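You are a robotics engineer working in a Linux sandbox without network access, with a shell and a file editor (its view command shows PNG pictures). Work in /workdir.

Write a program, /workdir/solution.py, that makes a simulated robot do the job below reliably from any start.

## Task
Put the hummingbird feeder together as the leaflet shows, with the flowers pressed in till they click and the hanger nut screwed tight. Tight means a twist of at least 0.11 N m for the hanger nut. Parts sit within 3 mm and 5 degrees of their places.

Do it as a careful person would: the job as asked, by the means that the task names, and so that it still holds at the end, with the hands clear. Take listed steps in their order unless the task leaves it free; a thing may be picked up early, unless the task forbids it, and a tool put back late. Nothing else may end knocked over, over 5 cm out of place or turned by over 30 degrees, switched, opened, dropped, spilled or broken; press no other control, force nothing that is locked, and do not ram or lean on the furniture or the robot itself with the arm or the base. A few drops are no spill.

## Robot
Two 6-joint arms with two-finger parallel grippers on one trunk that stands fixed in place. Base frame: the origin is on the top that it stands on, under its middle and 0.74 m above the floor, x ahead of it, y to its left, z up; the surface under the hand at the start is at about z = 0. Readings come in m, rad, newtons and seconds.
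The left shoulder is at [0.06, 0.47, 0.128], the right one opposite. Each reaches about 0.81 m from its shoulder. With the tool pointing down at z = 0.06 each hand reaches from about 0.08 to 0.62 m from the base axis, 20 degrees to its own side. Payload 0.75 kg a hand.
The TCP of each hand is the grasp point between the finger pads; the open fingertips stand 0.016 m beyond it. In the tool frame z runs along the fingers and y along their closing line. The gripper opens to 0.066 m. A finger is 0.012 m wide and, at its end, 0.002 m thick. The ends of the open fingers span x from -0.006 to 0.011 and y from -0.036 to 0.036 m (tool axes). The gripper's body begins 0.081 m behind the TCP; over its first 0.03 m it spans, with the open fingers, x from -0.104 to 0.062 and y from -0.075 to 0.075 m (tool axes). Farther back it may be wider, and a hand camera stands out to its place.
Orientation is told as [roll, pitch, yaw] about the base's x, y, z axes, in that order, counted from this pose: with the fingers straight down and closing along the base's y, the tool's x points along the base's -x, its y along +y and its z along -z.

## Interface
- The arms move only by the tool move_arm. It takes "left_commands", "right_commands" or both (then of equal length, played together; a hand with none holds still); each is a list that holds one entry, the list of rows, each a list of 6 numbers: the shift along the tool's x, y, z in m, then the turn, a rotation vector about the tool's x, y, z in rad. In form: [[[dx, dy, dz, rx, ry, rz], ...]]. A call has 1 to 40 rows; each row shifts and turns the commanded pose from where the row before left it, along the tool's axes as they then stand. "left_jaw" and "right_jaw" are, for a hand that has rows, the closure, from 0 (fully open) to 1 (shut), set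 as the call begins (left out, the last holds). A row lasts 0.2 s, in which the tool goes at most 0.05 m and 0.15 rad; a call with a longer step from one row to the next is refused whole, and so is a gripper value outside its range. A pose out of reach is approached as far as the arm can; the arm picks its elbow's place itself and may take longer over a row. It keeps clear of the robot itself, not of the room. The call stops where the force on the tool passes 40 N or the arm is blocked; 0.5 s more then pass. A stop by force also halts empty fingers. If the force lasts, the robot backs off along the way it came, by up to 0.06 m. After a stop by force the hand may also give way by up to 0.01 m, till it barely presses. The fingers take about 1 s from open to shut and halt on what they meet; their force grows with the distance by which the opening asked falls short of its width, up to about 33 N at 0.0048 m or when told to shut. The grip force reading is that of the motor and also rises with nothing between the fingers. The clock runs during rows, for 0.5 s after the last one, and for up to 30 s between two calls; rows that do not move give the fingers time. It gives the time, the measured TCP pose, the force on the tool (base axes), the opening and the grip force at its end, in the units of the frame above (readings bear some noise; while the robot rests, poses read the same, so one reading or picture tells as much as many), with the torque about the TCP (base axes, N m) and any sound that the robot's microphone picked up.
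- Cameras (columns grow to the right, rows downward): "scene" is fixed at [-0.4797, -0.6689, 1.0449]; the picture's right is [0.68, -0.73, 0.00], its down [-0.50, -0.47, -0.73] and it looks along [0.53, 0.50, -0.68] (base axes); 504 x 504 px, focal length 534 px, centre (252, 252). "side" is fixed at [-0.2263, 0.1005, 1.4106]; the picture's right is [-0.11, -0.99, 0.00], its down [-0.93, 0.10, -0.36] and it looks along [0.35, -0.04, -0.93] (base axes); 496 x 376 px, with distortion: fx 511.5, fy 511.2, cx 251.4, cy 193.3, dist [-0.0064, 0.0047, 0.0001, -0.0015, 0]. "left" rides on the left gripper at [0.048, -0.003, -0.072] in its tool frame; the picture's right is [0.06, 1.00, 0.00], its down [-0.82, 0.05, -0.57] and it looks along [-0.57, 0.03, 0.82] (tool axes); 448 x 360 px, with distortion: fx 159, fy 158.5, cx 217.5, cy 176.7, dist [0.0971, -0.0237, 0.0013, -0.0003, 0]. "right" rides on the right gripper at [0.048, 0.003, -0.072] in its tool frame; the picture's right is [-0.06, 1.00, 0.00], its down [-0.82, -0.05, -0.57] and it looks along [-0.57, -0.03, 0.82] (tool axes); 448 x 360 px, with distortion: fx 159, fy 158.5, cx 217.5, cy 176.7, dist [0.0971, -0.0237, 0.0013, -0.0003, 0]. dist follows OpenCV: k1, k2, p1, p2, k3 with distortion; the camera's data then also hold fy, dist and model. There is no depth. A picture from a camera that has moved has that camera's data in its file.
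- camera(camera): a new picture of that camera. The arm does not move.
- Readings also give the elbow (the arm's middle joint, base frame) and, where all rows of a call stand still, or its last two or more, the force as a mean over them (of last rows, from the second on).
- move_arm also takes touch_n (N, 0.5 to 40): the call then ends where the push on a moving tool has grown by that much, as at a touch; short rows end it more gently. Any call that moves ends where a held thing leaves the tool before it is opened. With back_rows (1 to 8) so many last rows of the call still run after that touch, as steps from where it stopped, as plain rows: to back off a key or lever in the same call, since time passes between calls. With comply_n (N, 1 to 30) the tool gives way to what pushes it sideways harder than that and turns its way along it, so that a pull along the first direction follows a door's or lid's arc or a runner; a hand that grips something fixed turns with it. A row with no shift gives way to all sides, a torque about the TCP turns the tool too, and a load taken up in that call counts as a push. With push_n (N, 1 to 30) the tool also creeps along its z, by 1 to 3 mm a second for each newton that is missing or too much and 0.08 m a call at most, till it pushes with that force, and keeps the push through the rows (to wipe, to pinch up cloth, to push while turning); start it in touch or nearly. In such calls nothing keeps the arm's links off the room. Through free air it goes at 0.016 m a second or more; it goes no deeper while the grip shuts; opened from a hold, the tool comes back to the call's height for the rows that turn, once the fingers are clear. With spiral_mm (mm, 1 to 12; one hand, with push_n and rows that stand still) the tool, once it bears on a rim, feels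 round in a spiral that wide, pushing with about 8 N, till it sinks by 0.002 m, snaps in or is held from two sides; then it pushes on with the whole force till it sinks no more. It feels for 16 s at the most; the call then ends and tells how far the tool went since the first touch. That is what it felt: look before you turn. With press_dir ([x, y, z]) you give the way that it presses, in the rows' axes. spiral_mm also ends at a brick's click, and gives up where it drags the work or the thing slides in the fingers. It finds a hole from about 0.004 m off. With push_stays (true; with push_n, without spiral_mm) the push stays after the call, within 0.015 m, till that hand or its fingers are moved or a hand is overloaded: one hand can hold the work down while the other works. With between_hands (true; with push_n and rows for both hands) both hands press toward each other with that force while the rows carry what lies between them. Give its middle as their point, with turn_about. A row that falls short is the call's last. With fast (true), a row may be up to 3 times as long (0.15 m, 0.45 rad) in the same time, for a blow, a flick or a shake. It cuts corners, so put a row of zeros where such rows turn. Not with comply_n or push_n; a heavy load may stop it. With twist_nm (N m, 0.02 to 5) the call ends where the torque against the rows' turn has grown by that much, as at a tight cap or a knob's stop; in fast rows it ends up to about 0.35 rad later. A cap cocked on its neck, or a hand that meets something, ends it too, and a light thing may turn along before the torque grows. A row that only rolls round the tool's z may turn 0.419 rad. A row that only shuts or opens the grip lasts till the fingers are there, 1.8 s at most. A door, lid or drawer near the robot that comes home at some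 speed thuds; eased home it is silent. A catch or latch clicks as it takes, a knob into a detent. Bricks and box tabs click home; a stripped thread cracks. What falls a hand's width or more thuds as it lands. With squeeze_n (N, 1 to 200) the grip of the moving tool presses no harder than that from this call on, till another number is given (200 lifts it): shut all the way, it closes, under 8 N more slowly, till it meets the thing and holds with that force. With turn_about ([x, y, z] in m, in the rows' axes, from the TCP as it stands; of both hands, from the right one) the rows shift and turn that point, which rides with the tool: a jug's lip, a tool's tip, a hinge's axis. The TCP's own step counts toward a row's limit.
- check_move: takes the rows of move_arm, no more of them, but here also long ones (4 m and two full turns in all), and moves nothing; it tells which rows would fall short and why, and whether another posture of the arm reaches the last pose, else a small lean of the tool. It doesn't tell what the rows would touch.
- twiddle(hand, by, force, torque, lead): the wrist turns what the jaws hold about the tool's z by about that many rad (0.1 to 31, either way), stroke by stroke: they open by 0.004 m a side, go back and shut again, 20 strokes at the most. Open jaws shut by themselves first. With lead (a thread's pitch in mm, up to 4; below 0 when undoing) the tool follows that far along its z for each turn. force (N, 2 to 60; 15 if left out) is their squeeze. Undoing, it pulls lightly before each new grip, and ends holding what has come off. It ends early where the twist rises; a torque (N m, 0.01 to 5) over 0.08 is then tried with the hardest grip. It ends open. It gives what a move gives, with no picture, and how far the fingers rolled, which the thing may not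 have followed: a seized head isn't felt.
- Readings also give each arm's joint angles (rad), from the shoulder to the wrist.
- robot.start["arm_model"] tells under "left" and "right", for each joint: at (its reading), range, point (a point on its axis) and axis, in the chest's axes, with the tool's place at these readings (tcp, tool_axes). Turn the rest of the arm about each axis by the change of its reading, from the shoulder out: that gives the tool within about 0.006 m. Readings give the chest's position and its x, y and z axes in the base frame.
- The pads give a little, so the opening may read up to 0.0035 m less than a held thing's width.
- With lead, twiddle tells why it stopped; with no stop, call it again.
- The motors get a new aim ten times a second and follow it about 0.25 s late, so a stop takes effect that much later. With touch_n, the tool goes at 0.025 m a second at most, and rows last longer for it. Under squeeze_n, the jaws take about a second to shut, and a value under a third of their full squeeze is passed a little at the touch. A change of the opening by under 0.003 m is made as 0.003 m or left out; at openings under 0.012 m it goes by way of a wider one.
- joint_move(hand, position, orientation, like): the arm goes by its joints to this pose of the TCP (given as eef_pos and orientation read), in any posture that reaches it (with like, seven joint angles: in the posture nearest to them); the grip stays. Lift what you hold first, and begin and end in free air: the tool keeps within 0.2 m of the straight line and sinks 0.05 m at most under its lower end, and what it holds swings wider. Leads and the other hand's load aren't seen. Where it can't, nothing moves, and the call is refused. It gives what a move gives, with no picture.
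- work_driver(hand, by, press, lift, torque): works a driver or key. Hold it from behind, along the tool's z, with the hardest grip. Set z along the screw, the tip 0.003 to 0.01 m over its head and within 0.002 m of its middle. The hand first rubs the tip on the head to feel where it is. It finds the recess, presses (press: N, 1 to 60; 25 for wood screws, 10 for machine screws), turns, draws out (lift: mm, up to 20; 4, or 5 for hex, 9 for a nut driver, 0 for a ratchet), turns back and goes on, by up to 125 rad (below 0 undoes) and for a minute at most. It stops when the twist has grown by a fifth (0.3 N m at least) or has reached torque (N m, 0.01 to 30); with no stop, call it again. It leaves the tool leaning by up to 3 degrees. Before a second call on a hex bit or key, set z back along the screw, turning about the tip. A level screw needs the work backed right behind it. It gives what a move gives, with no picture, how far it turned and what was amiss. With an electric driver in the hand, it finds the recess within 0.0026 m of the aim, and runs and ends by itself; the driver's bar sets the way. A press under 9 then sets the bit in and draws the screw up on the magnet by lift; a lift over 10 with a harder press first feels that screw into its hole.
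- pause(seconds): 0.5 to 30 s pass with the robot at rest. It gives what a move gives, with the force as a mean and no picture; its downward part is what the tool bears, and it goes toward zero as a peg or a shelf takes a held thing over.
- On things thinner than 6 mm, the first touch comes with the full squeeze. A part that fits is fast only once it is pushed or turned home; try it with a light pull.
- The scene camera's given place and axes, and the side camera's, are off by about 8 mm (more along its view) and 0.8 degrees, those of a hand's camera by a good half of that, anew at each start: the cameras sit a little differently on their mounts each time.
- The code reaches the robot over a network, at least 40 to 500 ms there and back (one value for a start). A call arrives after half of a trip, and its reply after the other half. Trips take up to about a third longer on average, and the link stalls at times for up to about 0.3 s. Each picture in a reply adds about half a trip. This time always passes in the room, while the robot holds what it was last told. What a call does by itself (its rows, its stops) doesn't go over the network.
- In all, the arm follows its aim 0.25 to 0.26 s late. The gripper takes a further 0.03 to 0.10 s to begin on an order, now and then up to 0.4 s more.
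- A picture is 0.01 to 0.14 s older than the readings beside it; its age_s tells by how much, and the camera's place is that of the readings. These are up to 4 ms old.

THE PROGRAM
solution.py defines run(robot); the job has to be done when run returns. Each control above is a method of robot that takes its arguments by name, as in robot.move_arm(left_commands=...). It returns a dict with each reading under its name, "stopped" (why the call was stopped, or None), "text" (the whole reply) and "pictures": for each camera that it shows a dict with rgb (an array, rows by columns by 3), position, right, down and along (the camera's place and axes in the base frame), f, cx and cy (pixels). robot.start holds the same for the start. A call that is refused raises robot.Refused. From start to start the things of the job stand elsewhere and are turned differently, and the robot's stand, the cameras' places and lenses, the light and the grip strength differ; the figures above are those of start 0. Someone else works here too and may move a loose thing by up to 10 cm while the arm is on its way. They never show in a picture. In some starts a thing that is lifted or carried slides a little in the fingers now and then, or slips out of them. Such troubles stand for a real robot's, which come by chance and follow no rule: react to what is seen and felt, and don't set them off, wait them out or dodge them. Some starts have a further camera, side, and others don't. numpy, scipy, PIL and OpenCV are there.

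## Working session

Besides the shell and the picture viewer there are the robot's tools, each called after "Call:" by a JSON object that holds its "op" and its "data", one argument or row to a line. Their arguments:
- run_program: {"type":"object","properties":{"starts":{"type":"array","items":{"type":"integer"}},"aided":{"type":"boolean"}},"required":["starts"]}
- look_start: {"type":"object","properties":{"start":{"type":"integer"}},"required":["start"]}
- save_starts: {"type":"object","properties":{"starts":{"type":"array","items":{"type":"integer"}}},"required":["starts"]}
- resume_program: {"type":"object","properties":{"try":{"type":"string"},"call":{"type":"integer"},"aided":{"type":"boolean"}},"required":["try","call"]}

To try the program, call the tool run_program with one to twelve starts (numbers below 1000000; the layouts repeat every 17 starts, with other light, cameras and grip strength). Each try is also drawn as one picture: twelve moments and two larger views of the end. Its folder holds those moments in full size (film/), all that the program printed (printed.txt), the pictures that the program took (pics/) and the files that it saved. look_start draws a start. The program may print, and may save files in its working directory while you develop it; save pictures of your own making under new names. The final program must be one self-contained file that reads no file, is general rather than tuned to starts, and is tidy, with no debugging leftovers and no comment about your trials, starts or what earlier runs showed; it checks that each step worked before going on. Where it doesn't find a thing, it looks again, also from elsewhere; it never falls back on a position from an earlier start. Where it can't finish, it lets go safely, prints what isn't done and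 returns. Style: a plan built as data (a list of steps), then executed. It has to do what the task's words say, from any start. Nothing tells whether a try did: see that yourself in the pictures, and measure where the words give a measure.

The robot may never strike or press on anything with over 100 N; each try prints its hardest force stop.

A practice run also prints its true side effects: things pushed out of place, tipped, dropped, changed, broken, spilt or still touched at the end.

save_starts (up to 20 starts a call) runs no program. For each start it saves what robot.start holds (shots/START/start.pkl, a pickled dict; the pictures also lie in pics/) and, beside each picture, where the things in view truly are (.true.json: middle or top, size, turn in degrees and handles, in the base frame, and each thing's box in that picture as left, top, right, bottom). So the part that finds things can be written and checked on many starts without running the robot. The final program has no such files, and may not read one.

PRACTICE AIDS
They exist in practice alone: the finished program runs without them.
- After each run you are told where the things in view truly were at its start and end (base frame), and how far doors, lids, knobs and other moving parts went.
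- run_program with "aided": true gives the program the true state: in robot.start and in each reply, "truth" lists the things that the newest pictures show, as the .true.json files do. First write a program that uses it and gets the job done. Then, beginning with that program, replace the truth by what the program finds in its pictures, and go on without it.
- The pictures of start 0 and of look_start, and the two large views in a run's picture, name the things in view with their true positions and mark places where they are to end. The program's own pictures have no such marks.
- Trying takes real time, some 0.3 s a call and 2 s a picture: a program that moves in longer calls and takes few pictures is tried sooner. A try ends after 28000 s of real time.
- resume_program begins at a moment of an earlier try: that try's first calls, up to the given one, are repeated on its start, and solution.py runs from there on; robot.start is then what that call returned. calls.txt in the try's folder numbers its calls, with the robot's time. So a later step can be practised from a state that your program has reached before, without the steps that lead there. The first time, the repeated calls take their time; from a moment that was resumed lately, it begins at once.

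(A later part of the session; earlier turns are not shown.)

```bash
cd /workdir; ls -d runs/061* ; for d in runs/061_start*; do [ -d $d ] && { echo == $d; grep -E "APPROACH stopper|PUT|FLIPPED|VIEW|TRUE" $d/detail.txt | cut -c1-200 | head -40; }; done
```

```text
runs/061_start206
runs/061_start211
runs/061_start214
runs/061_start218
== runs/061_start206
#62 APPROACH cover@table p[263.5 278.8  -0. ] tilt 0.0 az -18 spin -21.9 sup 0.97/0.85 TRUE [253, 287, 14] foot 0.0 tilt 0 left pitch 42 final True q [-0.14  0.04  2.33 -0.69  1.21 -0.8 ]
#70 look left w56.8 co0.87 tu0.60 MISS  cover@left p[-10.9  -0.2  28.5] tilt 0.2 az 64 spin -22.3 sup 0.87/0.75 TRUE [254, 286, 58] foot 0.044 tilt 0
#75 look left w56.8 ba0.82 co0.76 sh1.00 st0.70 MISS  cover@left p[-11.3  -0.2  28.5] tilt 0.1 az -105 spin -22.4 sup 0.76/0.76 TRUE [182, 189, 139] foot 0.125 tilt 1
#79 look left w56.8 co0.78 sh0.95 tu0.67 MISS  cover@left p[-11.4  -0.2  28.5] tilt 0.3 az -58 spin -22.5 sup 0.78/0.76 TRUE [287, 16, 219] foot 0.204 tilt 1
#116 LEFT cover@basin p[-1.  -0.4 18.8] tilt 0.1 az 65 spin -17.8 sup 0.96/0.81 TRUE [286, 16, 33] foot 0.019 tilt 0
#120 APPROACH tube@table p[166.9 181.8   0.2] tilt 0.0 az 14 spin -0.1 sup 0.86/1.00 TRUE [160, 188, 43] foot 0.0 tilt 0 left pitch 42 final True q [-1.76  0.16  2.01  0.68  1.46  0.81]
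#126 look left w48.3 ba0.70 co0.78 tu0.97 MISS  tube@left p[-36.5   0.1  57.5] tilt 0.2 az 164 spin 15.8 sup 0.97/0.92 TRUE [161, 186, 88] foot 0.046 tilt 0
#131 look left w48.3 ba0.58 co0.96 sh0.87 tu0.98 MISS  tube@left p[-36.5   0.2  57.6] tilt 0.4 az -100 spin 15.8 sup 0.98/0.92 TRUE [343, -8, 206] foot 0.163 tilt 0
#136 look left w48.3 ba0.65 co0.88 sh0.99 tu1.00 MISS st tube@left p[-36.4   0.4  57.6] tilt 0.3 az 11 spin 15.9 sup 1.00/0.92 TRUE [287, 15, 247] foot 0.204 tilt 1
#161 LEFT tube@basin p[-0.5 -0.9 31.5] tilt 0.4 az -64 spin 18.4 sup 1.00/0.81 TRUE [288, 15, 74] foot 0.031 tilt 0
#182 APPROACH stopper@table p[410.7 253.8   0.1] tilt 0.0 az 177 spin -8.0 sup 0.57/1.00 TRUE [401, 265, 9] foot 0.0 tilt 0 left pitch -54 final False q [-0.03  0.33  2.1  -1.06  1.13  2.31]
#189 look left w51.4 ba0.72 tu0.88 MISS  stopper@left p[14.4 -0.1 17.9] tilt 0.3 az 15 spin 20.5 sup None TRUE [399, 265, 53] foot 0.045 tilt 0
#192 look left w51.4 ba0.68 co0.83 st0.65 MISS  stopper@left p[13.7 -1.5 21.7] tilt 106.1 az 60 spin 20.6 sup 0.65/0.94 TRUE [252, 189, 74] foot 0.039 tilt 103
#199 PUT stopper@table p[234.1 145.9   0. ] tilt 0.0 az 52 spin 0.2 sup 1.00/1.00 TRUE [228, 154, 9] foot 0.0 tilt 0
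#199 FLIPPED stopper@table p[234.1 145.9   0. ] tilt 0.0 az 52 spin 0.2 sup 1.00/1.00 TRUE [228, 154, 9] foot 0.0 tilt 0
#202 VIEW 0.17 stopper@table p[234.1 146.2   0. ] tilt 0.0 az -138 spin 0.1 sup 0.96/1.00 TRUE [228, 154, 9] foot 0.0 tilt 0
#205 VIEW 0.17 stopper@table p[234.3 146.2   0.1] tilt 0.0 az -163 spin 0.1 sup 0.78/1.00 TRUE [228, 154, 9] foot 0.0 tilt 0
#208 VIEW 0.17 stopper@table p[234.3 146.2   0.1] tilt 0.0 az 170 spin 0.1 sup 0.82/1.00 TRUE [228, 154, 9] foot 0.0 tilt 0
#211 VIEW 0.17 stopper@table p[234.3 146.1   0.1] tilt 0.0 az 148 spin 0.1 sup 0.98/1.00 TRUE [228, 154, 9] foot 0.0 tilt 0
#214 VIEW 0.24 stopper@table p[234.4 146.1   0.1] tilt 0.0 az 138 spin 0.1 sup 0.96/1.00 TRUE [228, 154, 9] foot 0.0 tilt 0
#217 VIEW 0.24 stopper@table p[234.4 146.1   0.2] tilt 0.0 az 156 spin 0.1 sup 0.79/1.00 TRUE [228, 154, 9] foot 0.0 tilt 0
#221 VIEW 0.24 stopper@table p[234.4 146.1   0.2] tilt 0.0 az 163 spin 0.1 sup 0.99/1.00 TRUE [228, 154, 9] foot 0.0 tilt 0
#224 VIEW 0.24 stopper@table p[234.4 146.1   0.2] tilt 0.0 az 169 spin 0.1 sup 0.97/1.00 TRUE [228, 154, 9] foot 0.0 tilt 0
#227 VIEW 0.32 stopper@table p[234.4 146.1   0.2] tilt 0.0 az 159 spin 0.1 sup 0.94/1.00 TRUE [228, 154, 9] foot 0.0 tilt 0
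#230 VIEW 0.32 stopper@table p[234.4 146.1   0.2] tilt 0.0 az 171 spin 0.1 sup 0.78/1.00 TRUE [228, 154, 9] foot 0.0 tilt 0
#233 VIEW 0.32 stopper@table p[234.4 146.    0.2] tilt 0.0 az 157 spin 0.1 sup 0.93/1.00 TRUE [228, 154, 9] foot 0.0 tilt 0
#236 VIEW 0.32 stopper@table p[234.4 146.    0.2] tilt 0.0 az 145 spin 0.1 sup 0.95/1.00 TRUE [228, 154, 9] foot 0.0 tilt 0
#239 APPROACH stopper@table p[234.4 146.    0.3] tilt 0.0 az 154 spin 0.1 sup 0.98/1.00 TRUE [228, 154, 9] foot 0.0 tilt 0 left pitch 36 final True q [-0.66  0.1   2.22 -0.76  0.93 -1.19]
#245 look left w51.5 ba0.77 co0.97 st0.95 MISS  stopper@left p[-2.8 -0.2 19.3] tilt 0.2 az -77 spin 29.3 sup 0.95/0.83 TRUE [226, 153, 53] foot 0.044 tilt 0
#249 look left w51.5 ba0.67 co0.86 sh1.00 st0.93 mo0.72 tu1.00 fl0.84 MISS  stopper@left p[-2.8 -0.3 19.2] tilt 0.8 az -70 spin 29.4 sup 0.93/0.83 TRUE [280, -84, 221] foot 0.212 tilt 1
#253 look left w51.5 ba0.57 sh0.99 st0.96 MISS  stopper@left p[-3.  -0.3 19.4] tilt 0.3 az -107 spin 29.4 sup 0.96/0.83 TRUE [288, 16, 212] foot 0.204 tilt 0
#281 LEFT stopper@basin p[ -0.5  -0.2 110.7] tilt 0.1 az -9 spin -19.2 sup 0.91/0.91 TRUE [287, 16, 118] foot 0.109 tilt 0
#285 APPROACH shade@table p[ 370.5 -214.4   -0.6] tilt 0.0 az -62 spin 15.0 sup 0.99/0.81 TRUE [373, -202, 21] foot 0.0 tilt 0 right pitch 36 final True q [0.31 0.11 2.13 0.94 0.84 1.4 ]
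#292 look right w26.9 ba0.73 sh0.99 MISS  shade@right p[-14.6   0.2  37.2] tilt 0.9 az 5 spin 3.1 sup 0.99/0.71 TRUE [371, -201, 61] foot 0.039 tilt 1
#295 look right w26.9 ba0.65 co0.87 sh0.92 tu0.88 fl0.88 fl0.94 MISS  shade@right p[-14.5   0.1  37.2] tilt 0.2 az 55 spin 3.2 sup 0.92/0.66 TRUE [128, -107, 145] foot 0.124 tilt 0
#299 look right w26.9 sh0.91 MISS  shade@right p[-14.5   0.   37.2] tilt 0.2 az -85 spin 3.2 sup 0.91/0.72 TRUE [288, 17, 225] foot 0.204 tilt 0
#324 LEFT shade@basin p[ -0.3  -0.4 119. ] tilt 0.2 az -25 spin -5.8 sup 1.00/0.76 TRUE [287, 16, 140] foot 0.119 tilt 0
== runs/061_start211
#59 APPROACH cover@table p[446.6 373.7  -0.1] tilt 0.0 az -176 spin 15.9 sup 0.98/0.87 TRUE [439, 382, 14] foot 0.0 tilt 0 left pitch 42 final True q [ 0.17  0.41  1.78 -0.62  1.34 -0.83]
#66 look left w55.9 co0.88 st0.90 tu0.91 MISS  cover@left p[-12.1   0.4  27.4] tilt 1.1 az 3 spin 30.7 sup 0.88/0.71 TRUE [437, 382, 52] foot 0.037 tilt 1
#70 look left w55.9 ba0.89 co0.79 st0.94 fl0.90 MISS  cover@left p[-12.    0.5  27.3] tilt 0.3 az 57 spin 30.7 sup 0.79/0.73 TRUE [343, 217, 139] foot 0.125 tilt 0
#74 look left w55.9 co0.82 sh0.95 tu0.73 MISS  cover@left p[-12.    0.4  27.2] tilt 0.1 az 151 spin 30.8 sup 0.82/0.72 TRUE [370, 18, 222] foot 0.208 tilt 0
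#108 LEFT cover@basin p[ 0.6 -0.8 19.3] tilt 0.3 az -143 spin -18.8 sup 0.96/0.83 TRUE [370, 19, 33] foot 0.019 tilt 0
#113 APPROACH tube@table p[402.1 221.3   0.2] tilt 0.0 az 179 spin 12.7 sup 0.85/1.00 TRUE [398, 229, 43] foot 0.0 tilt 0 left pitch 42 final True q [-0.26  0.46  1.53 -0.6   1.52 -0.91]
#119 look left w48.6 ba0.75 co0.91 tu0.96 MISS  tube@left p[-36.5   0.2  55.2] tilt 0.4 az 167 spin 8.5 sup 0.96/0.89 TRUE [399, 228, 89] foot 0.046 tilt 0
#123 look left w48.6 ba0.65 co0.94 sh1.00 tu0.92 MISS  tube@left p[-36.4   0.2  55.2] tilt 0.1 az 132 spin 8.5 sup 0.92/0.89 TRUE [364, -39, 259] foot 0.216 tilt 0
#127 look left w48.6 ba0.76 co0.89 sh1.00 tu1.00 fl0.92 MISS  tube@left p[-36.4   0.3  55.2] tilt 0.3 az -100 spin 8.4 sup 1.00/0.89 TRUE [371, 21, 243] foot 0.2 tilt 0
#152 LEFT tube@basin p[ 0.9 -0.8 31.9] tilt 0.5 az -112 spin 17.5 sup 0.97/0.77 TRUE [370, 18, 74] foot 0.031 tilt 0
#157 APPROACH stopper@table p[276.5 386.4   0. ] tilt 0.0 az -99 spin 1.7 sup 0.56/1.00 TRUE [269, 390, 9] foot 0.0 tilt 0 left pitch -54 final False q [-1.2   0.17  2.35  0.73  1.36 -2.63]
#163 look left w52.0  MISS st stopper@left p[13.7  0.  17.5] tilt 1.0 az 72 spin 35.4 sup None TRUE [271, 387, 54] foot 0.045 tilt 1
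#167 look left w52.0 ba0.71 co0.85 st0.60 MISS  stopper@left p[12.8  0.2 20.1] tilt 104.6 az 180 spin 36.0 sup 0.60/0.83 TRUE [257, 166, 69] foot 0.03 tilt 104
#174 PUT stopper@table p[309.6 153.9   0. ] tilt 0.0 az 144 spin -0.6 sup 0.77/1.00 TRUE [307, 159, 9] foot 0.0 tilt 0
#174 FLIPPED stopper@table p[309.6 153.9   0. ] tilt 0.0 az 144 spin -0.6 sup 0.77/1.00 TRUE [307, 159, 9] foot 0.0 tilt 0
#177 VIEW 0.17 stopper@table p[309.5 153.8  -0. ] tilt 0.0 az 135 spin -0.6 sup 0.98/1.00 TRUE [307, 159, 9] foot 0.0 tilt 0
#180 VIEW 0.17 stopper@table p[309.5 153.8   0. ] tilt 0.0 az 43 spin -0.5 sup 1.00/1.00 TRUE [307, 159, 9] foot 0.0 tilt 0
#183 VIEW 0.17 stopper@table p[309.5 153.8   0. ] tilt 0.0 az 79 spin -0.5 sup 1.00/1.00 TRUE [307, 159, 9] foot 0.0 tilt 0
#186 VIEW 0.17 stopper@table p[309.5 153.8   0. ] tilt 0.0 az 43 spin -0.6 sup 0.82/1.00 TRUE [307, 159, 9] foot 0.0 tilt 0
#190 VIEW 0.24 stopper@table p[309.5 153.9   0.1] tilt 0.0 az -71 spin -0.6 sup 0.78/1.00 TRUE [307, 159, 9] foot 0.0 tilt 0
#194 VIEW 0.24 stopper@table p[309.5 153.8   0.1] tilt 0.0 az -39 spin -0.6 sup 1.00/1.00 TRUE [307, 159, 9] foot 0.0 tilt 0
#197 VIEW 0.24 stopper@table p[309.5 153.8   0.1] tilt 0.0 az 113 spin -0.5 sup 0.92/1.00 TRUE [307, 159, 9] foot 0.0 tilt 0
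#200 VIEW 0.24 stopper@table p[309.5 153.8   0.1] tilt 0.0 az 106 spin -0.5 sup 1.00/1.00 TRUE [307, 159, 9] foot 0.0 tilt 0
#203 VIEW 0.32 stopper@table p[309.5 153.8   0.1] tilt 0.0 az 103 spin -0.5 sup 0.95/1.00 TRUE [307, 159, 9] foot 0.0 tilt 0
#206 VIEW 0.32 stopper@table p[309.5 153.9   0.2] tilt 0.0 az 118 spin -0.5 sup 0.80/1.00 TRUE [307, 159, 9] foot 0.0 tilt 0
#209 VIEW 0.32 stopper@table p[309.5 153.9   0.2] tilt 0.0 az 124 spin -0.5 sup 1.00/1.00 TRUE [307, 159, 9] foot 0.0 tilt 0
#212 VIEW 0.32 stopper@table p[309.5 153.9   0.2] tilt 0.0 az 108 spin -0.5 sup 0.97/1.00 TRUE [307, 159, 9] foot 0.0 tilt 0
#216 APPROACH stopper@table p[309.5 153.8   0.2] tilt 0.0 az 126 spin -0.5 sup 0.98/1.00 TRUE [307, 159, 9] foot 0.0 tilt 0 left pitch 36 final True q [-0.64  0.58  1.46 -0.4   1.54 -0.69]
#225 look left w52.0 ba0.76 st0.94 MISS  stopper@left p[-3.   0.4 19.8] tilt 0.5 az -157 spin -20.9 sup 0.94/0.84 TRUE [308, 159, 53] foot 0.044 tilt 0
#229 look left w52.0 ba0.77 co0.86 sh1.00 st0.94 mo0.67 tu1.00 fl0.93 fl0.80 fl0.83 MISS  stopper@left p[-2.9  0.4 19.7] tilt 0.2 az 15 spin -21.0 sup 0.94/0.84 TRUE [361, -80, 225] foot 0.216 tilt 0
#233 look left w52.0 ba0.67 sh1.00 st0.96 fl0.83 fl0.84 MISS  stopper@left p[-3.1  0.4 19.9] tilt 1.0 az -57 spin -20.8 sup 0.96/0.84 TRUE [370, 21, 209] foot 0.199 tilt 1
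#259 LEFT stopper@basin p[  0.6  -0.2 110.4] tilt 0.1 az -106 spin 28.9 sup 0.91/0.91 TRUE [370, 20, 118] foot 0.109 tilt 0
#263 APPROACH shade@table p[ 451.  -191.7   -0.5] tilt 0.0 az -167 spin -18.0 sup 1.00/0.78 TRUE [457, -182, 21] foot 0.0 tilt 0 right pitch 36 final True q [0.39 0.29 1.85 0.7  0.8  1.68]
#271 look right w26.5 ba0.73 sh0.97 fl0.91 MISS  shade@right p[-13.7   0.5  37.1] tilt 1.1 az 5 spin 23.8 sup 0.97/0.69 TRUE [455, -182, 59] foot 0.037 tilt 1
#274 look right w26.5 ba0.71 co0.93 sh0.90 fl0.94 fl0.97 MISS  shade@right p[-13.7   0.5  37.1] tilt 0.4 az 50 spin 23.8 sup 0.90/0.69 TRUE [505, -124, 145] foot 0.124 tilt 1
#278 look right w26.5 sh0.95 mo1.00 fl0.81 MISS  shade@right p[-13.7   0.5  37.2] tilt 0.4 az 48 spin 23.7 sup 0.95/0.69 TRUE [367, 22, 220] foot 0.198 tilt 1
#305 LEFT shade@basin p[ -0.4  -0.6 119.4] tilt 0.1 az 105 spin -17.7 sup 1.00/0.74 TRUE [369, 20, 140] foot 0.119 tilt 0
== runs/061_start214
#59 APPROACH cover@table p[220.  288.8  -0. ] tilt 0.0 az -60 spin 15.7 sup 0.97/0.90 TRUE [224, 286, 14] foot 0.0 tilt 0 left pitch 42 final True q [-0.15  0.02  2.36 -0.71  1.23 -0.7 ]
#66 look left w56.2 co0.87 fl0.88 MISS  cover@left p[-10.4  -0.   28.6] tilt 0.7 az -60 spin 8.2 sup 0.87/0.83 TRUE [223, 286, 59] foot 0.044 tilt 1
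#70 look left w56.2 ba0.93 co0.83 sh1.00 st0.65 tu0.79 fl0.85 MISS  cover@left p[-10.4   0.   28.7] tilt 0.8 az -18 spin 8.3 sup 0.83/0.83 TRUE [252, 214, 137] foot 0.123 tilt 1
#74 look left w56.2 co0.81 sh0.96 tu0.94 fl1.00 fl0.85 MISS  cover@left p[-10.5   0.   28.8] tilt 0.2 az -136 spin 8.3 sup 0.81/0.83 TRUE [352, 37, 218] foot 0.204 tilt 0
#106 LEFT cover@basin p[-0.3 -0.7 18.4] tilt 0.3 az 14 spin -17.8 sup 0.92/0.70 TRUE [351, 37, 33] foot 0.019 tilt 0
#110 APPROACH tube@table p[471.6 338.7   0. ] tilt 0.0 az -88 spin -15.1 sup 0.85/1.00 TRUE [475, 333, 43] foot 0.0 tilt 0 left pitch 42 final True q [-0.7   0.33  1.73  0.72  1.26  1.12]
#116 look left w48.2 st1.00 tu0.95 MISS  tube@left p[-39.8  -0.5  55.2] tilt 0.5 az -44 spin 4.9 sup 0.95/0.87 TRUE [475, 334, 87] foot 0.044 tilt 0
#119 look left w48.1 ba0.75 co0.94 tu0.93 fl0.84 MISS  tube@left p[-39.4  -0.5  55.2] tilt 0.3 az -62 spin 4.8 sup 0.93/0.88 TRUE [443, -7, 255] foot 0.211 tilt 2
#123 look left w48.1 ba0.68 co0.71 sh1.00 tu0.94 fl0.76 fl0.71 fl0.65 MISS  tube@left p[-39.3  -0.5  55.4] tilt 0.3 az 117 spin 4.8 sup 0.94/0.87 TRUE [354, 39, 248] foot 0.204 tilt 2
#148 LEFT tube@basin p[ 0.8 -0.2 31.6] tilt 0.5 az -24 spin -5.3 sup 1.00/0.82 TRUE [354, 38, 74] foot 0.031 tilt 0
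#153 APPROACH stopper@table p[318.9 457.5   0.1] tilt 0.0 az -98 spin -8.3 sup 0.60/1.00 TRUE [325, 453, 9] foot 0.0 tilt 0 left pitch -54 final False q [-0.71  0.28  2.19  0.67  1.39 -2.63]
#159 look left w51.1  MISS  stopper@left p[14.5  0.  17.2] tilt 0.7 az 129 spin -14.2 sup None TRUE [326, 453, 55] foot 0.046 tilt 1
#163 look left w51.1 st0.62 fl0.92 fl0.92 MISS  stopper@left p[14.7 -1.8 20. ] tilt 109.5 az 60 spin -13.8 sup 0.62/1.00 TRUE [144, 83, 69] foot 0.035 tilt 103
#170 PUT stopper@table p[126.6  49.2   0. ] tilt 0.0 az 51 spin 1.4 sup 0.99/1.00 TRUE [129, 48, 9] foot 0.0 tilt 0
#170 FLIPPED stopper@table p[126.6  49.2   0. ] tilt 0.0 az 51 spin 1.4 sup 0.99/1.00 TRUE [129, 48, 9] foot 0.0 tilt 0
#173 VIEW 0.17 stopper@table p[126.6  49.3   0. ] tilt 0.0 az -6 spin 1.4 sup 0.96/1.00 TRUE [129, 48, 9] foot 0.0 tilt 0
#176 VIEW 0.17 stopper@table p[126.6  49.4   0. ] tilt 0.0 az -60 spin 1.4 sup 0.97/1.00 TRUE [129, 48, 9] foot 0.0 tilt 0
#180 VIEW 0.17 stopper@table p[126.6  49.5   0. ] tilt 0.0 az -51 spin 1.4 sup 1.00/1.00 TRUE [129, 48, 9] foot 0.0 tilt 0
#183 VIEW 0.17 stopper@table p[126.6  49.5   0. ] tilt 0.0 az -64 spin 1.4 sup 1.00/1.00 TRUE [129, 48, 9] foot 0.0 tilt 0
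#186 VIEW 0.24 stopper@table p[126.6  49.5   0. ] tilt 0.0 az -58 spin 1.4 sup 1.00/1.00 TRUE [129, 48, 9] foot 0.0 tilt 0
#189 VIEW 0.24 stopper@table p[126.6  49.4   0.1] tilt 0.0 az -56 spin 1.4 sup 0.91/1.00 TRUE [129, 48, 9] foot 0.0 tilt 0
#192 VIEW 0.24 stopper@table p[126.6  49.4   0.1] tilt 0.0 az -83 spin 1.4 sup 0.97/1.00 TRUE [129, 48, 9] foot 0.0 tilt 0
#195 VIEW 0.24 stopper@table p[126.6  49.4   0.1] tilt 0.0 az -86 spin 1.4 sup 1.00/1.00 TRUE [129, 48, 9] foot 0.0 tilt 0
#198 VIEW 0.32 stopper@table p[126.6  49.4   0.1] tilt 0.0 az -85 spin 1.4 sup 1.00/1.00 TRUE [129, 48, 9] foot 0.0 tilt 0
#201 VIEW 0.32 stopper@table p[126.6  49.4   0.1] tilt 0.0 az -114 spin 1.4 sup 0.90/1.00 TRUE [129, 48, 9] foot 0.0 tilt 0
#205 VIEW 0.32 stopper@table p[126.6  49.4   0.2] tilt 0.0 az -101 spin 1.4 sup 0.95/1.00 TRUE [129, 48, 9] foot 0.0 tilt 0
#208 VIEW 0.32 stopper@table p[126.6  49.4   0.2] tilt 0.0 az -93 spin 1.4 sup 1.00/1.00 TRUE [129, 48, 9] foot 0.0 tilt 0
#212 APPROACH stopper@table p[126.6  49.5   0.2] tilt 0.0 az -92 spin 1.5 sup 0.98/1.00 TRUE [129, 48, 9] foot 0.0 tilt 0 right pitch 36 final True q [1.14 0.54 1.51 0.73 1.07 1.35]
#218 look right w52.7 st0.95 fl0.87 fl0.88 MISS  stopper@right p[-2.   0.2 20.3] tilt 1.2 az 79 spin -6.1 sup 0.95/0.84 TRUE [128, 48, 44] foot 0.035 tilt 1
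#221 look right w52.7 ba0.81 co0.92 sh1.00 st0.95 tu0.85 MISS  stopper@right p[-2.   0.3 20.1] tilt 0.8 az 83 spin -6.1 sup 0.95/0.85 TRUE [340, -63, 128] foot 0.119 tilt 0
#225 look right w52.7 ba0.76 co0.73 sh1.00 st0.98 fl0.82 MISS  stopper@right p[-2.   0.4 20.2] tilt 0.1 az -101 spin -6.1 sup 0.98/0.84 TRUE [352, 39, 216] foot 0.207 tilt 0
#250 LEFT stopper@basin p[  0.7   0.6 109.8] tilt 0.2 az 27 spin 6.2 sup 0.87/0.93 TRUE [352, 40, 118] foot 0.109 tilt 0
#253 APPROACH shade@table p[ 393.7 -175.4   -0.3] tilt 0.0 az -71 spin -5.1 sup 1.00/0.81 TRUE [392, -180, 21] foot 0.0 tilt 0 right pitch 30 final True q [0.41 0.42 1.59 0.56 1.28 1.09]
#261 look right w26.8 sh0.96 fl0.95 MISS  shade@right p[-11.3   0.5  38.9] tilt 0.4 az 21 spin -16.3 sup 0.96/0.73 TRUE [394, -179, 64] foot 0.043 tilt 0
#264 look right w26.8 ba0.72 co0.86 sh0.97 mo0.79 tu0.64 nu1.00 MISS  shade@right p[-11.5   0.6  39. ] tilt 0.2 az 160 spin -16.2 sup 0.97/0.73 TRUE [186, -78, 189] foot 0.168 tilt 0
#268 look right w26.8 sh0.97 fl0.80 MISS  shade@right p[-11.5   0.6  39.1] tilt 0.3 az 64 spin -16.2 sup 0.97/0.73 TRUE [352, 41, 224] foot 0.203 tilt 0
#291 LEFT shade@basin p[  1.    0.6 119.7] tilt 0.3 az -50 spin 18.4 sup 1.00/0.78 TRUE [352, 40, 140] foot 0.119 tilt 0
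== runs/061_start218
#59 APPROACH cover@table p[242.7 389.7  -0.2] tilt 0.0 az -71 spin -18.0 sup 0.83/0.84 TRUE [249, 387, 14] foot 0.0 tilt 0 left pitch 42 final True q [ 0.19  0.08  2.28 -0.5   1.37 -0.52]
#67 look left w56.6 co0.80 MISS  cover@left p[-11.3   0.   27.9] tilt 0.7 az -72 spin -31.8 sup 0.80/0.78 TRUE [250, 387, 58] foot 0.044 tilt 0
#70 look left w56.6 ba0.89 co0.79 tu0.87 fl0.83 fl0.92 MISS  cover@left p[-11.   -0.2  27.7] tilt 0.4 az -81 spin -31.7 sup 0.79/0.76 TRUE [258, 234, 140] foot 0.126 tilt 0
#74 look left w56.6 co0.84 sh0.93 st0.92 MISS  cover@left p[-11.3  -0.2  28. ] tilt 0.3 az -81 spin -31.8 sup 0.84/0.74 TRUE [356, 61, 217] foot 0.203 tilt 0
#105 LEFT cover@basin p[ 0.4 -1.  18.8] tilt 0.1 az -74 spin -18.3 sup 0.90/0.82 TRUE [356, 59, 33] foot 0.019 tilt 0
#110 APPROACH tube@table p[171.7 106.5  -0. ] tilt 0.0 az -135 spin -29.1 sup 0.85/1.00 TRUE [174, 105, 43] foot 0.0 tilt 0 left pitch 42 final True q [-0.81  0.22  1.9  -0.77  1.28 -1.05]
#117 look left w48.2 ba0.67 tu0.91 fl0.96 MISS  tube@left p[-36.5  -1.1  56.9] tilt 0.5 az 155 spin 19.6 sup 0.91/0.95 TRUE [175, 104, 88] foot 0.046 tilt 0
#121 look left w48.2 ba0.73 co0.74 sh0.93 tu0.92 MISS  tube@left p[-36.4  -0.9  57. ] tilt 0.3 az -53 spin 19.7 sup 0.92/0.95 TRUE [348, 0, 258] foot 0.215 tilt 0
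#125 look left w48.2 ba0.76 co0.83 sh1.00 tu0.74 fl0.79 fl0.85 MISS  tube@left p[-36.4  -0.8  57.1] tilt 0.4 az -83 spin 19.7 sup 0.74/0.94 TRUE [353, 59, 246] foot 0.204 tilt 0
#149 LEFT tube@basin p[ 0.2 -0.4 31.2] tilt 0.4 az -95 spin -7.7 sup 1.00/0.85 TRUE [355, 59, 74] foot 0.031 tilt 0
#167 APPROACH stopper@table p[170.2 220.4   0.2] tilt 0.0 az -4 spin -2.7 sup None TRUE [175, 219, 9] foot 0.0 tilt 0 left pitch -54 final False q [-1.8   0.29  2.16  0.72  1.39 -2.6 ]
#173 look left w52.2 co0.94 MISS st stopper@left p[13.2 -0.  16.2] tilt 0.5 az 28 spin 1.4 sup None TRUE [173, 218, 55] foot 0.046 tilt 0
#177 look left w52.2 ba0.65 st0.61 fl0.97 fl0.92 MISS  stopper@left p[12.  -0.9 22.2] tilt 110.4 az 61 spin -0.6 sup 0.61/1.00 TRUE [203, 141, 67] foot 0.028 tilt 103
#180 look left w52.2 ba0.69 co0.79 st0.59 fl0.90 fl0.94 MISS  stopper@left p[11.6 -0.7 22.8] tilt 103.6 az 60 spin 1.7 sup 0.59/1.00 TRUE [204, 144, 78] foot 0.039 tilt 97
#186 PUT stopper@table p[166.4 102.6   0. ] tilt 0.0 az 86 spin -0.1 sup 0.81/1.00 TRUE [169, 102, 9] foot 0.0 tilt 0
#186 FLIPPED stopper@table p[166.4 102.6   0. ] tilt 0.0 az 86 spin -0.1 sup 0.81/1.00 TRUE [169, 102, 9] foot 0.0 tilt 0
#189 VIEW 0.17 stopper@table p[166.5 102.7   0. ] tilt 0.0 az 74 spin -0.1 sup 0.96/1.00 TRUE [169, 102, 9] foot 0.0 tilt 0
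#192 VIEW 0.17 stopper@table p[166.5 102.6   0. ] tilt 0.0 az 122 spin -0.1 sup 0.69/1.00 TRUE [169, 102, 9] foot 0.0 tilt 0
#195 VIEW 0.17 stopper@table p[166.5 102.6   0. ] tilt 0.0 az 112 spin -0.1 sup 0.86/1.00 TRUE [169, 102, 9] foot 0.0 tilt 0
#198 VIEW 0.17 stopper@table p[166.5 102.6   0.1] tilt 0.0 az 119 spin -0.1 sup 0.90/1.00 TRUE [169, 102, 9] foot 0.0 tilt 0
#201 VIEW 0.24 stopper@table p[166.5 102.7   0.1] tilt 0.0 az 104 spin -0.1 sup 0.99/1.00 TRUE [169, 102, 9] foot 0.0 tilt 0
#204 VIEW 0.24 stopper@table p[166.5 102.6   0.1] tilt 0.0 az 105 spin -0.1 sup 0.91/1.00 TRUE [169, 102, 9] foot 0.0 tilt 0
#207 VIEW 0.24 stopper@table p[166.5 102.7   0.1] tilt 0.0 az 126 spin -0.1 sup 0.95/1.00 TRUE [169, 102, 9] foot 0.0 tilt 0
#210 VIEW 0.24 stopper@table p[166.5 102.7   0.1] tilt 0.0 az 132 spin -0.1 sup 1.00/1.00 TRUE [169, 102, 9] foot 0.0 tilt 0
#213 VIEW 0.32 stopper@table p[166.5 102.6   0.1] tilt 0.0 az 132 spin -0.1 sup 1.00/1.00 TRUE [169, 102, 9] foot 0.0 tilt 0
#216 VIEW 0.32 stopper@table p[166.5 102.6   0.1] tilt 0.0 az 142 spin -0.1 sup 0.83/1.00 TRUE [169, 102, 9] foot 0.0 tilt 0
#220 VIEW 0.32 stopper@table p[166.5 102.6   0.2] tilt 0.0 az 157 spin -0.1 sup 0.85/1.00 TRUE [169, 102, 9] foot 0.0 tilt 0
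#223 VIEW 0.32 stopper@table p[166.5 102.6   0.2] tilt 0.0 az 179 spin -0.1 sup 0.83/1.00 TRUE [169, 102, 9] foot 0.0 tilt 0
#227 APPROACH stopper@table p[166.5 102.6   0.2] tilt 0.0 az 176 spin -0.1 sup 0.96/1.00 TRUE [169, 102, 9] foot 0.0 tilt 0 right pitch 30 final True q [1.25 0.53 1.5  0.44 0.74 2.27]
#234 look right w52.0 st0.93 fl0.91 fl0.89 MISS  stopper@right p[-2.5  0.3 20.1] tilt 0.8 az 88 spin 32.9 sup 0.93/0.85 TRUE [170, 103, 46] foot 0.038 tilt 1
#237 look right w52.0 ba0.62 co0.92 sh0.98 st0.93 tu1.00 fl0.89 fl0.86 fl0.80 MISS  stopper@right p[-2.3  0.3 20. ] tilt 0.5 az 49 spin 32.8 sup 0.93/0.86 TRUE [304, -26, 172] foot 0.163 tilt 1
#241 look right w52.0 sh1.00 st0.92 MISS  stopper@right p[-2.4  0.4 20.1] tilt 0.1 az -103 spin 32.8 sup 0.92/0.85 TRUE [356, 59, 213] foot 0.205 tilt 0
#268 LEFT stopper@basin p[  0.1   0.1 110.5] tilt 0.4 az -42 spin 30.2 sup 0.98/0.88 TRUE [355, 61, 118] foot 0.109 tilt 0
#272 APPROACH shade@table p[ 413.4 -162.1   -0.6] tilt 0.0 az -125 spin 15.8 sup 1.00/0.80 TRUE [414, -165, 21] foot 0.0 tilt 0 right pitch 36 final True q [0.41 0.62 1.3  0.57 1.51 1.08]
#278 look right w26.6 ba0.95 sh0.96 fl0.86 MISS  shade@right p[-15.    0.3  36.4] tilt 0.3 az -59 spin -29.2 sup 0.96/0.71 TRUE [413, -165, 66] foot 0.046 tilt 0
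#281 look right w26.6 ba0.72 co0.92 sh0.94 mo0.95 MISS  shade@right p[-15.    0.3  36.5] tilt 0.1 az -161 spin -29.2 sup 0.94/0.71 TRUE [489, -90, 146] foot 0.126 tilt 0
#285 look right w26.6 sh0.88 MISS  shade@right p[-15.    0.3  36.5] tilt 0.3 az 56 spin -29.2 sup 0.88/0.71 TRUE [354, 61, 224] foot 0.203 tilt 0
#311 LEFT shade@basin p[  0.5   0.6 119.6] tilt 0.0 az -6 spin 18.3 sup 0.98/0.77 TRUE [355, 61, 140] foot 0.119 tilt 0
```

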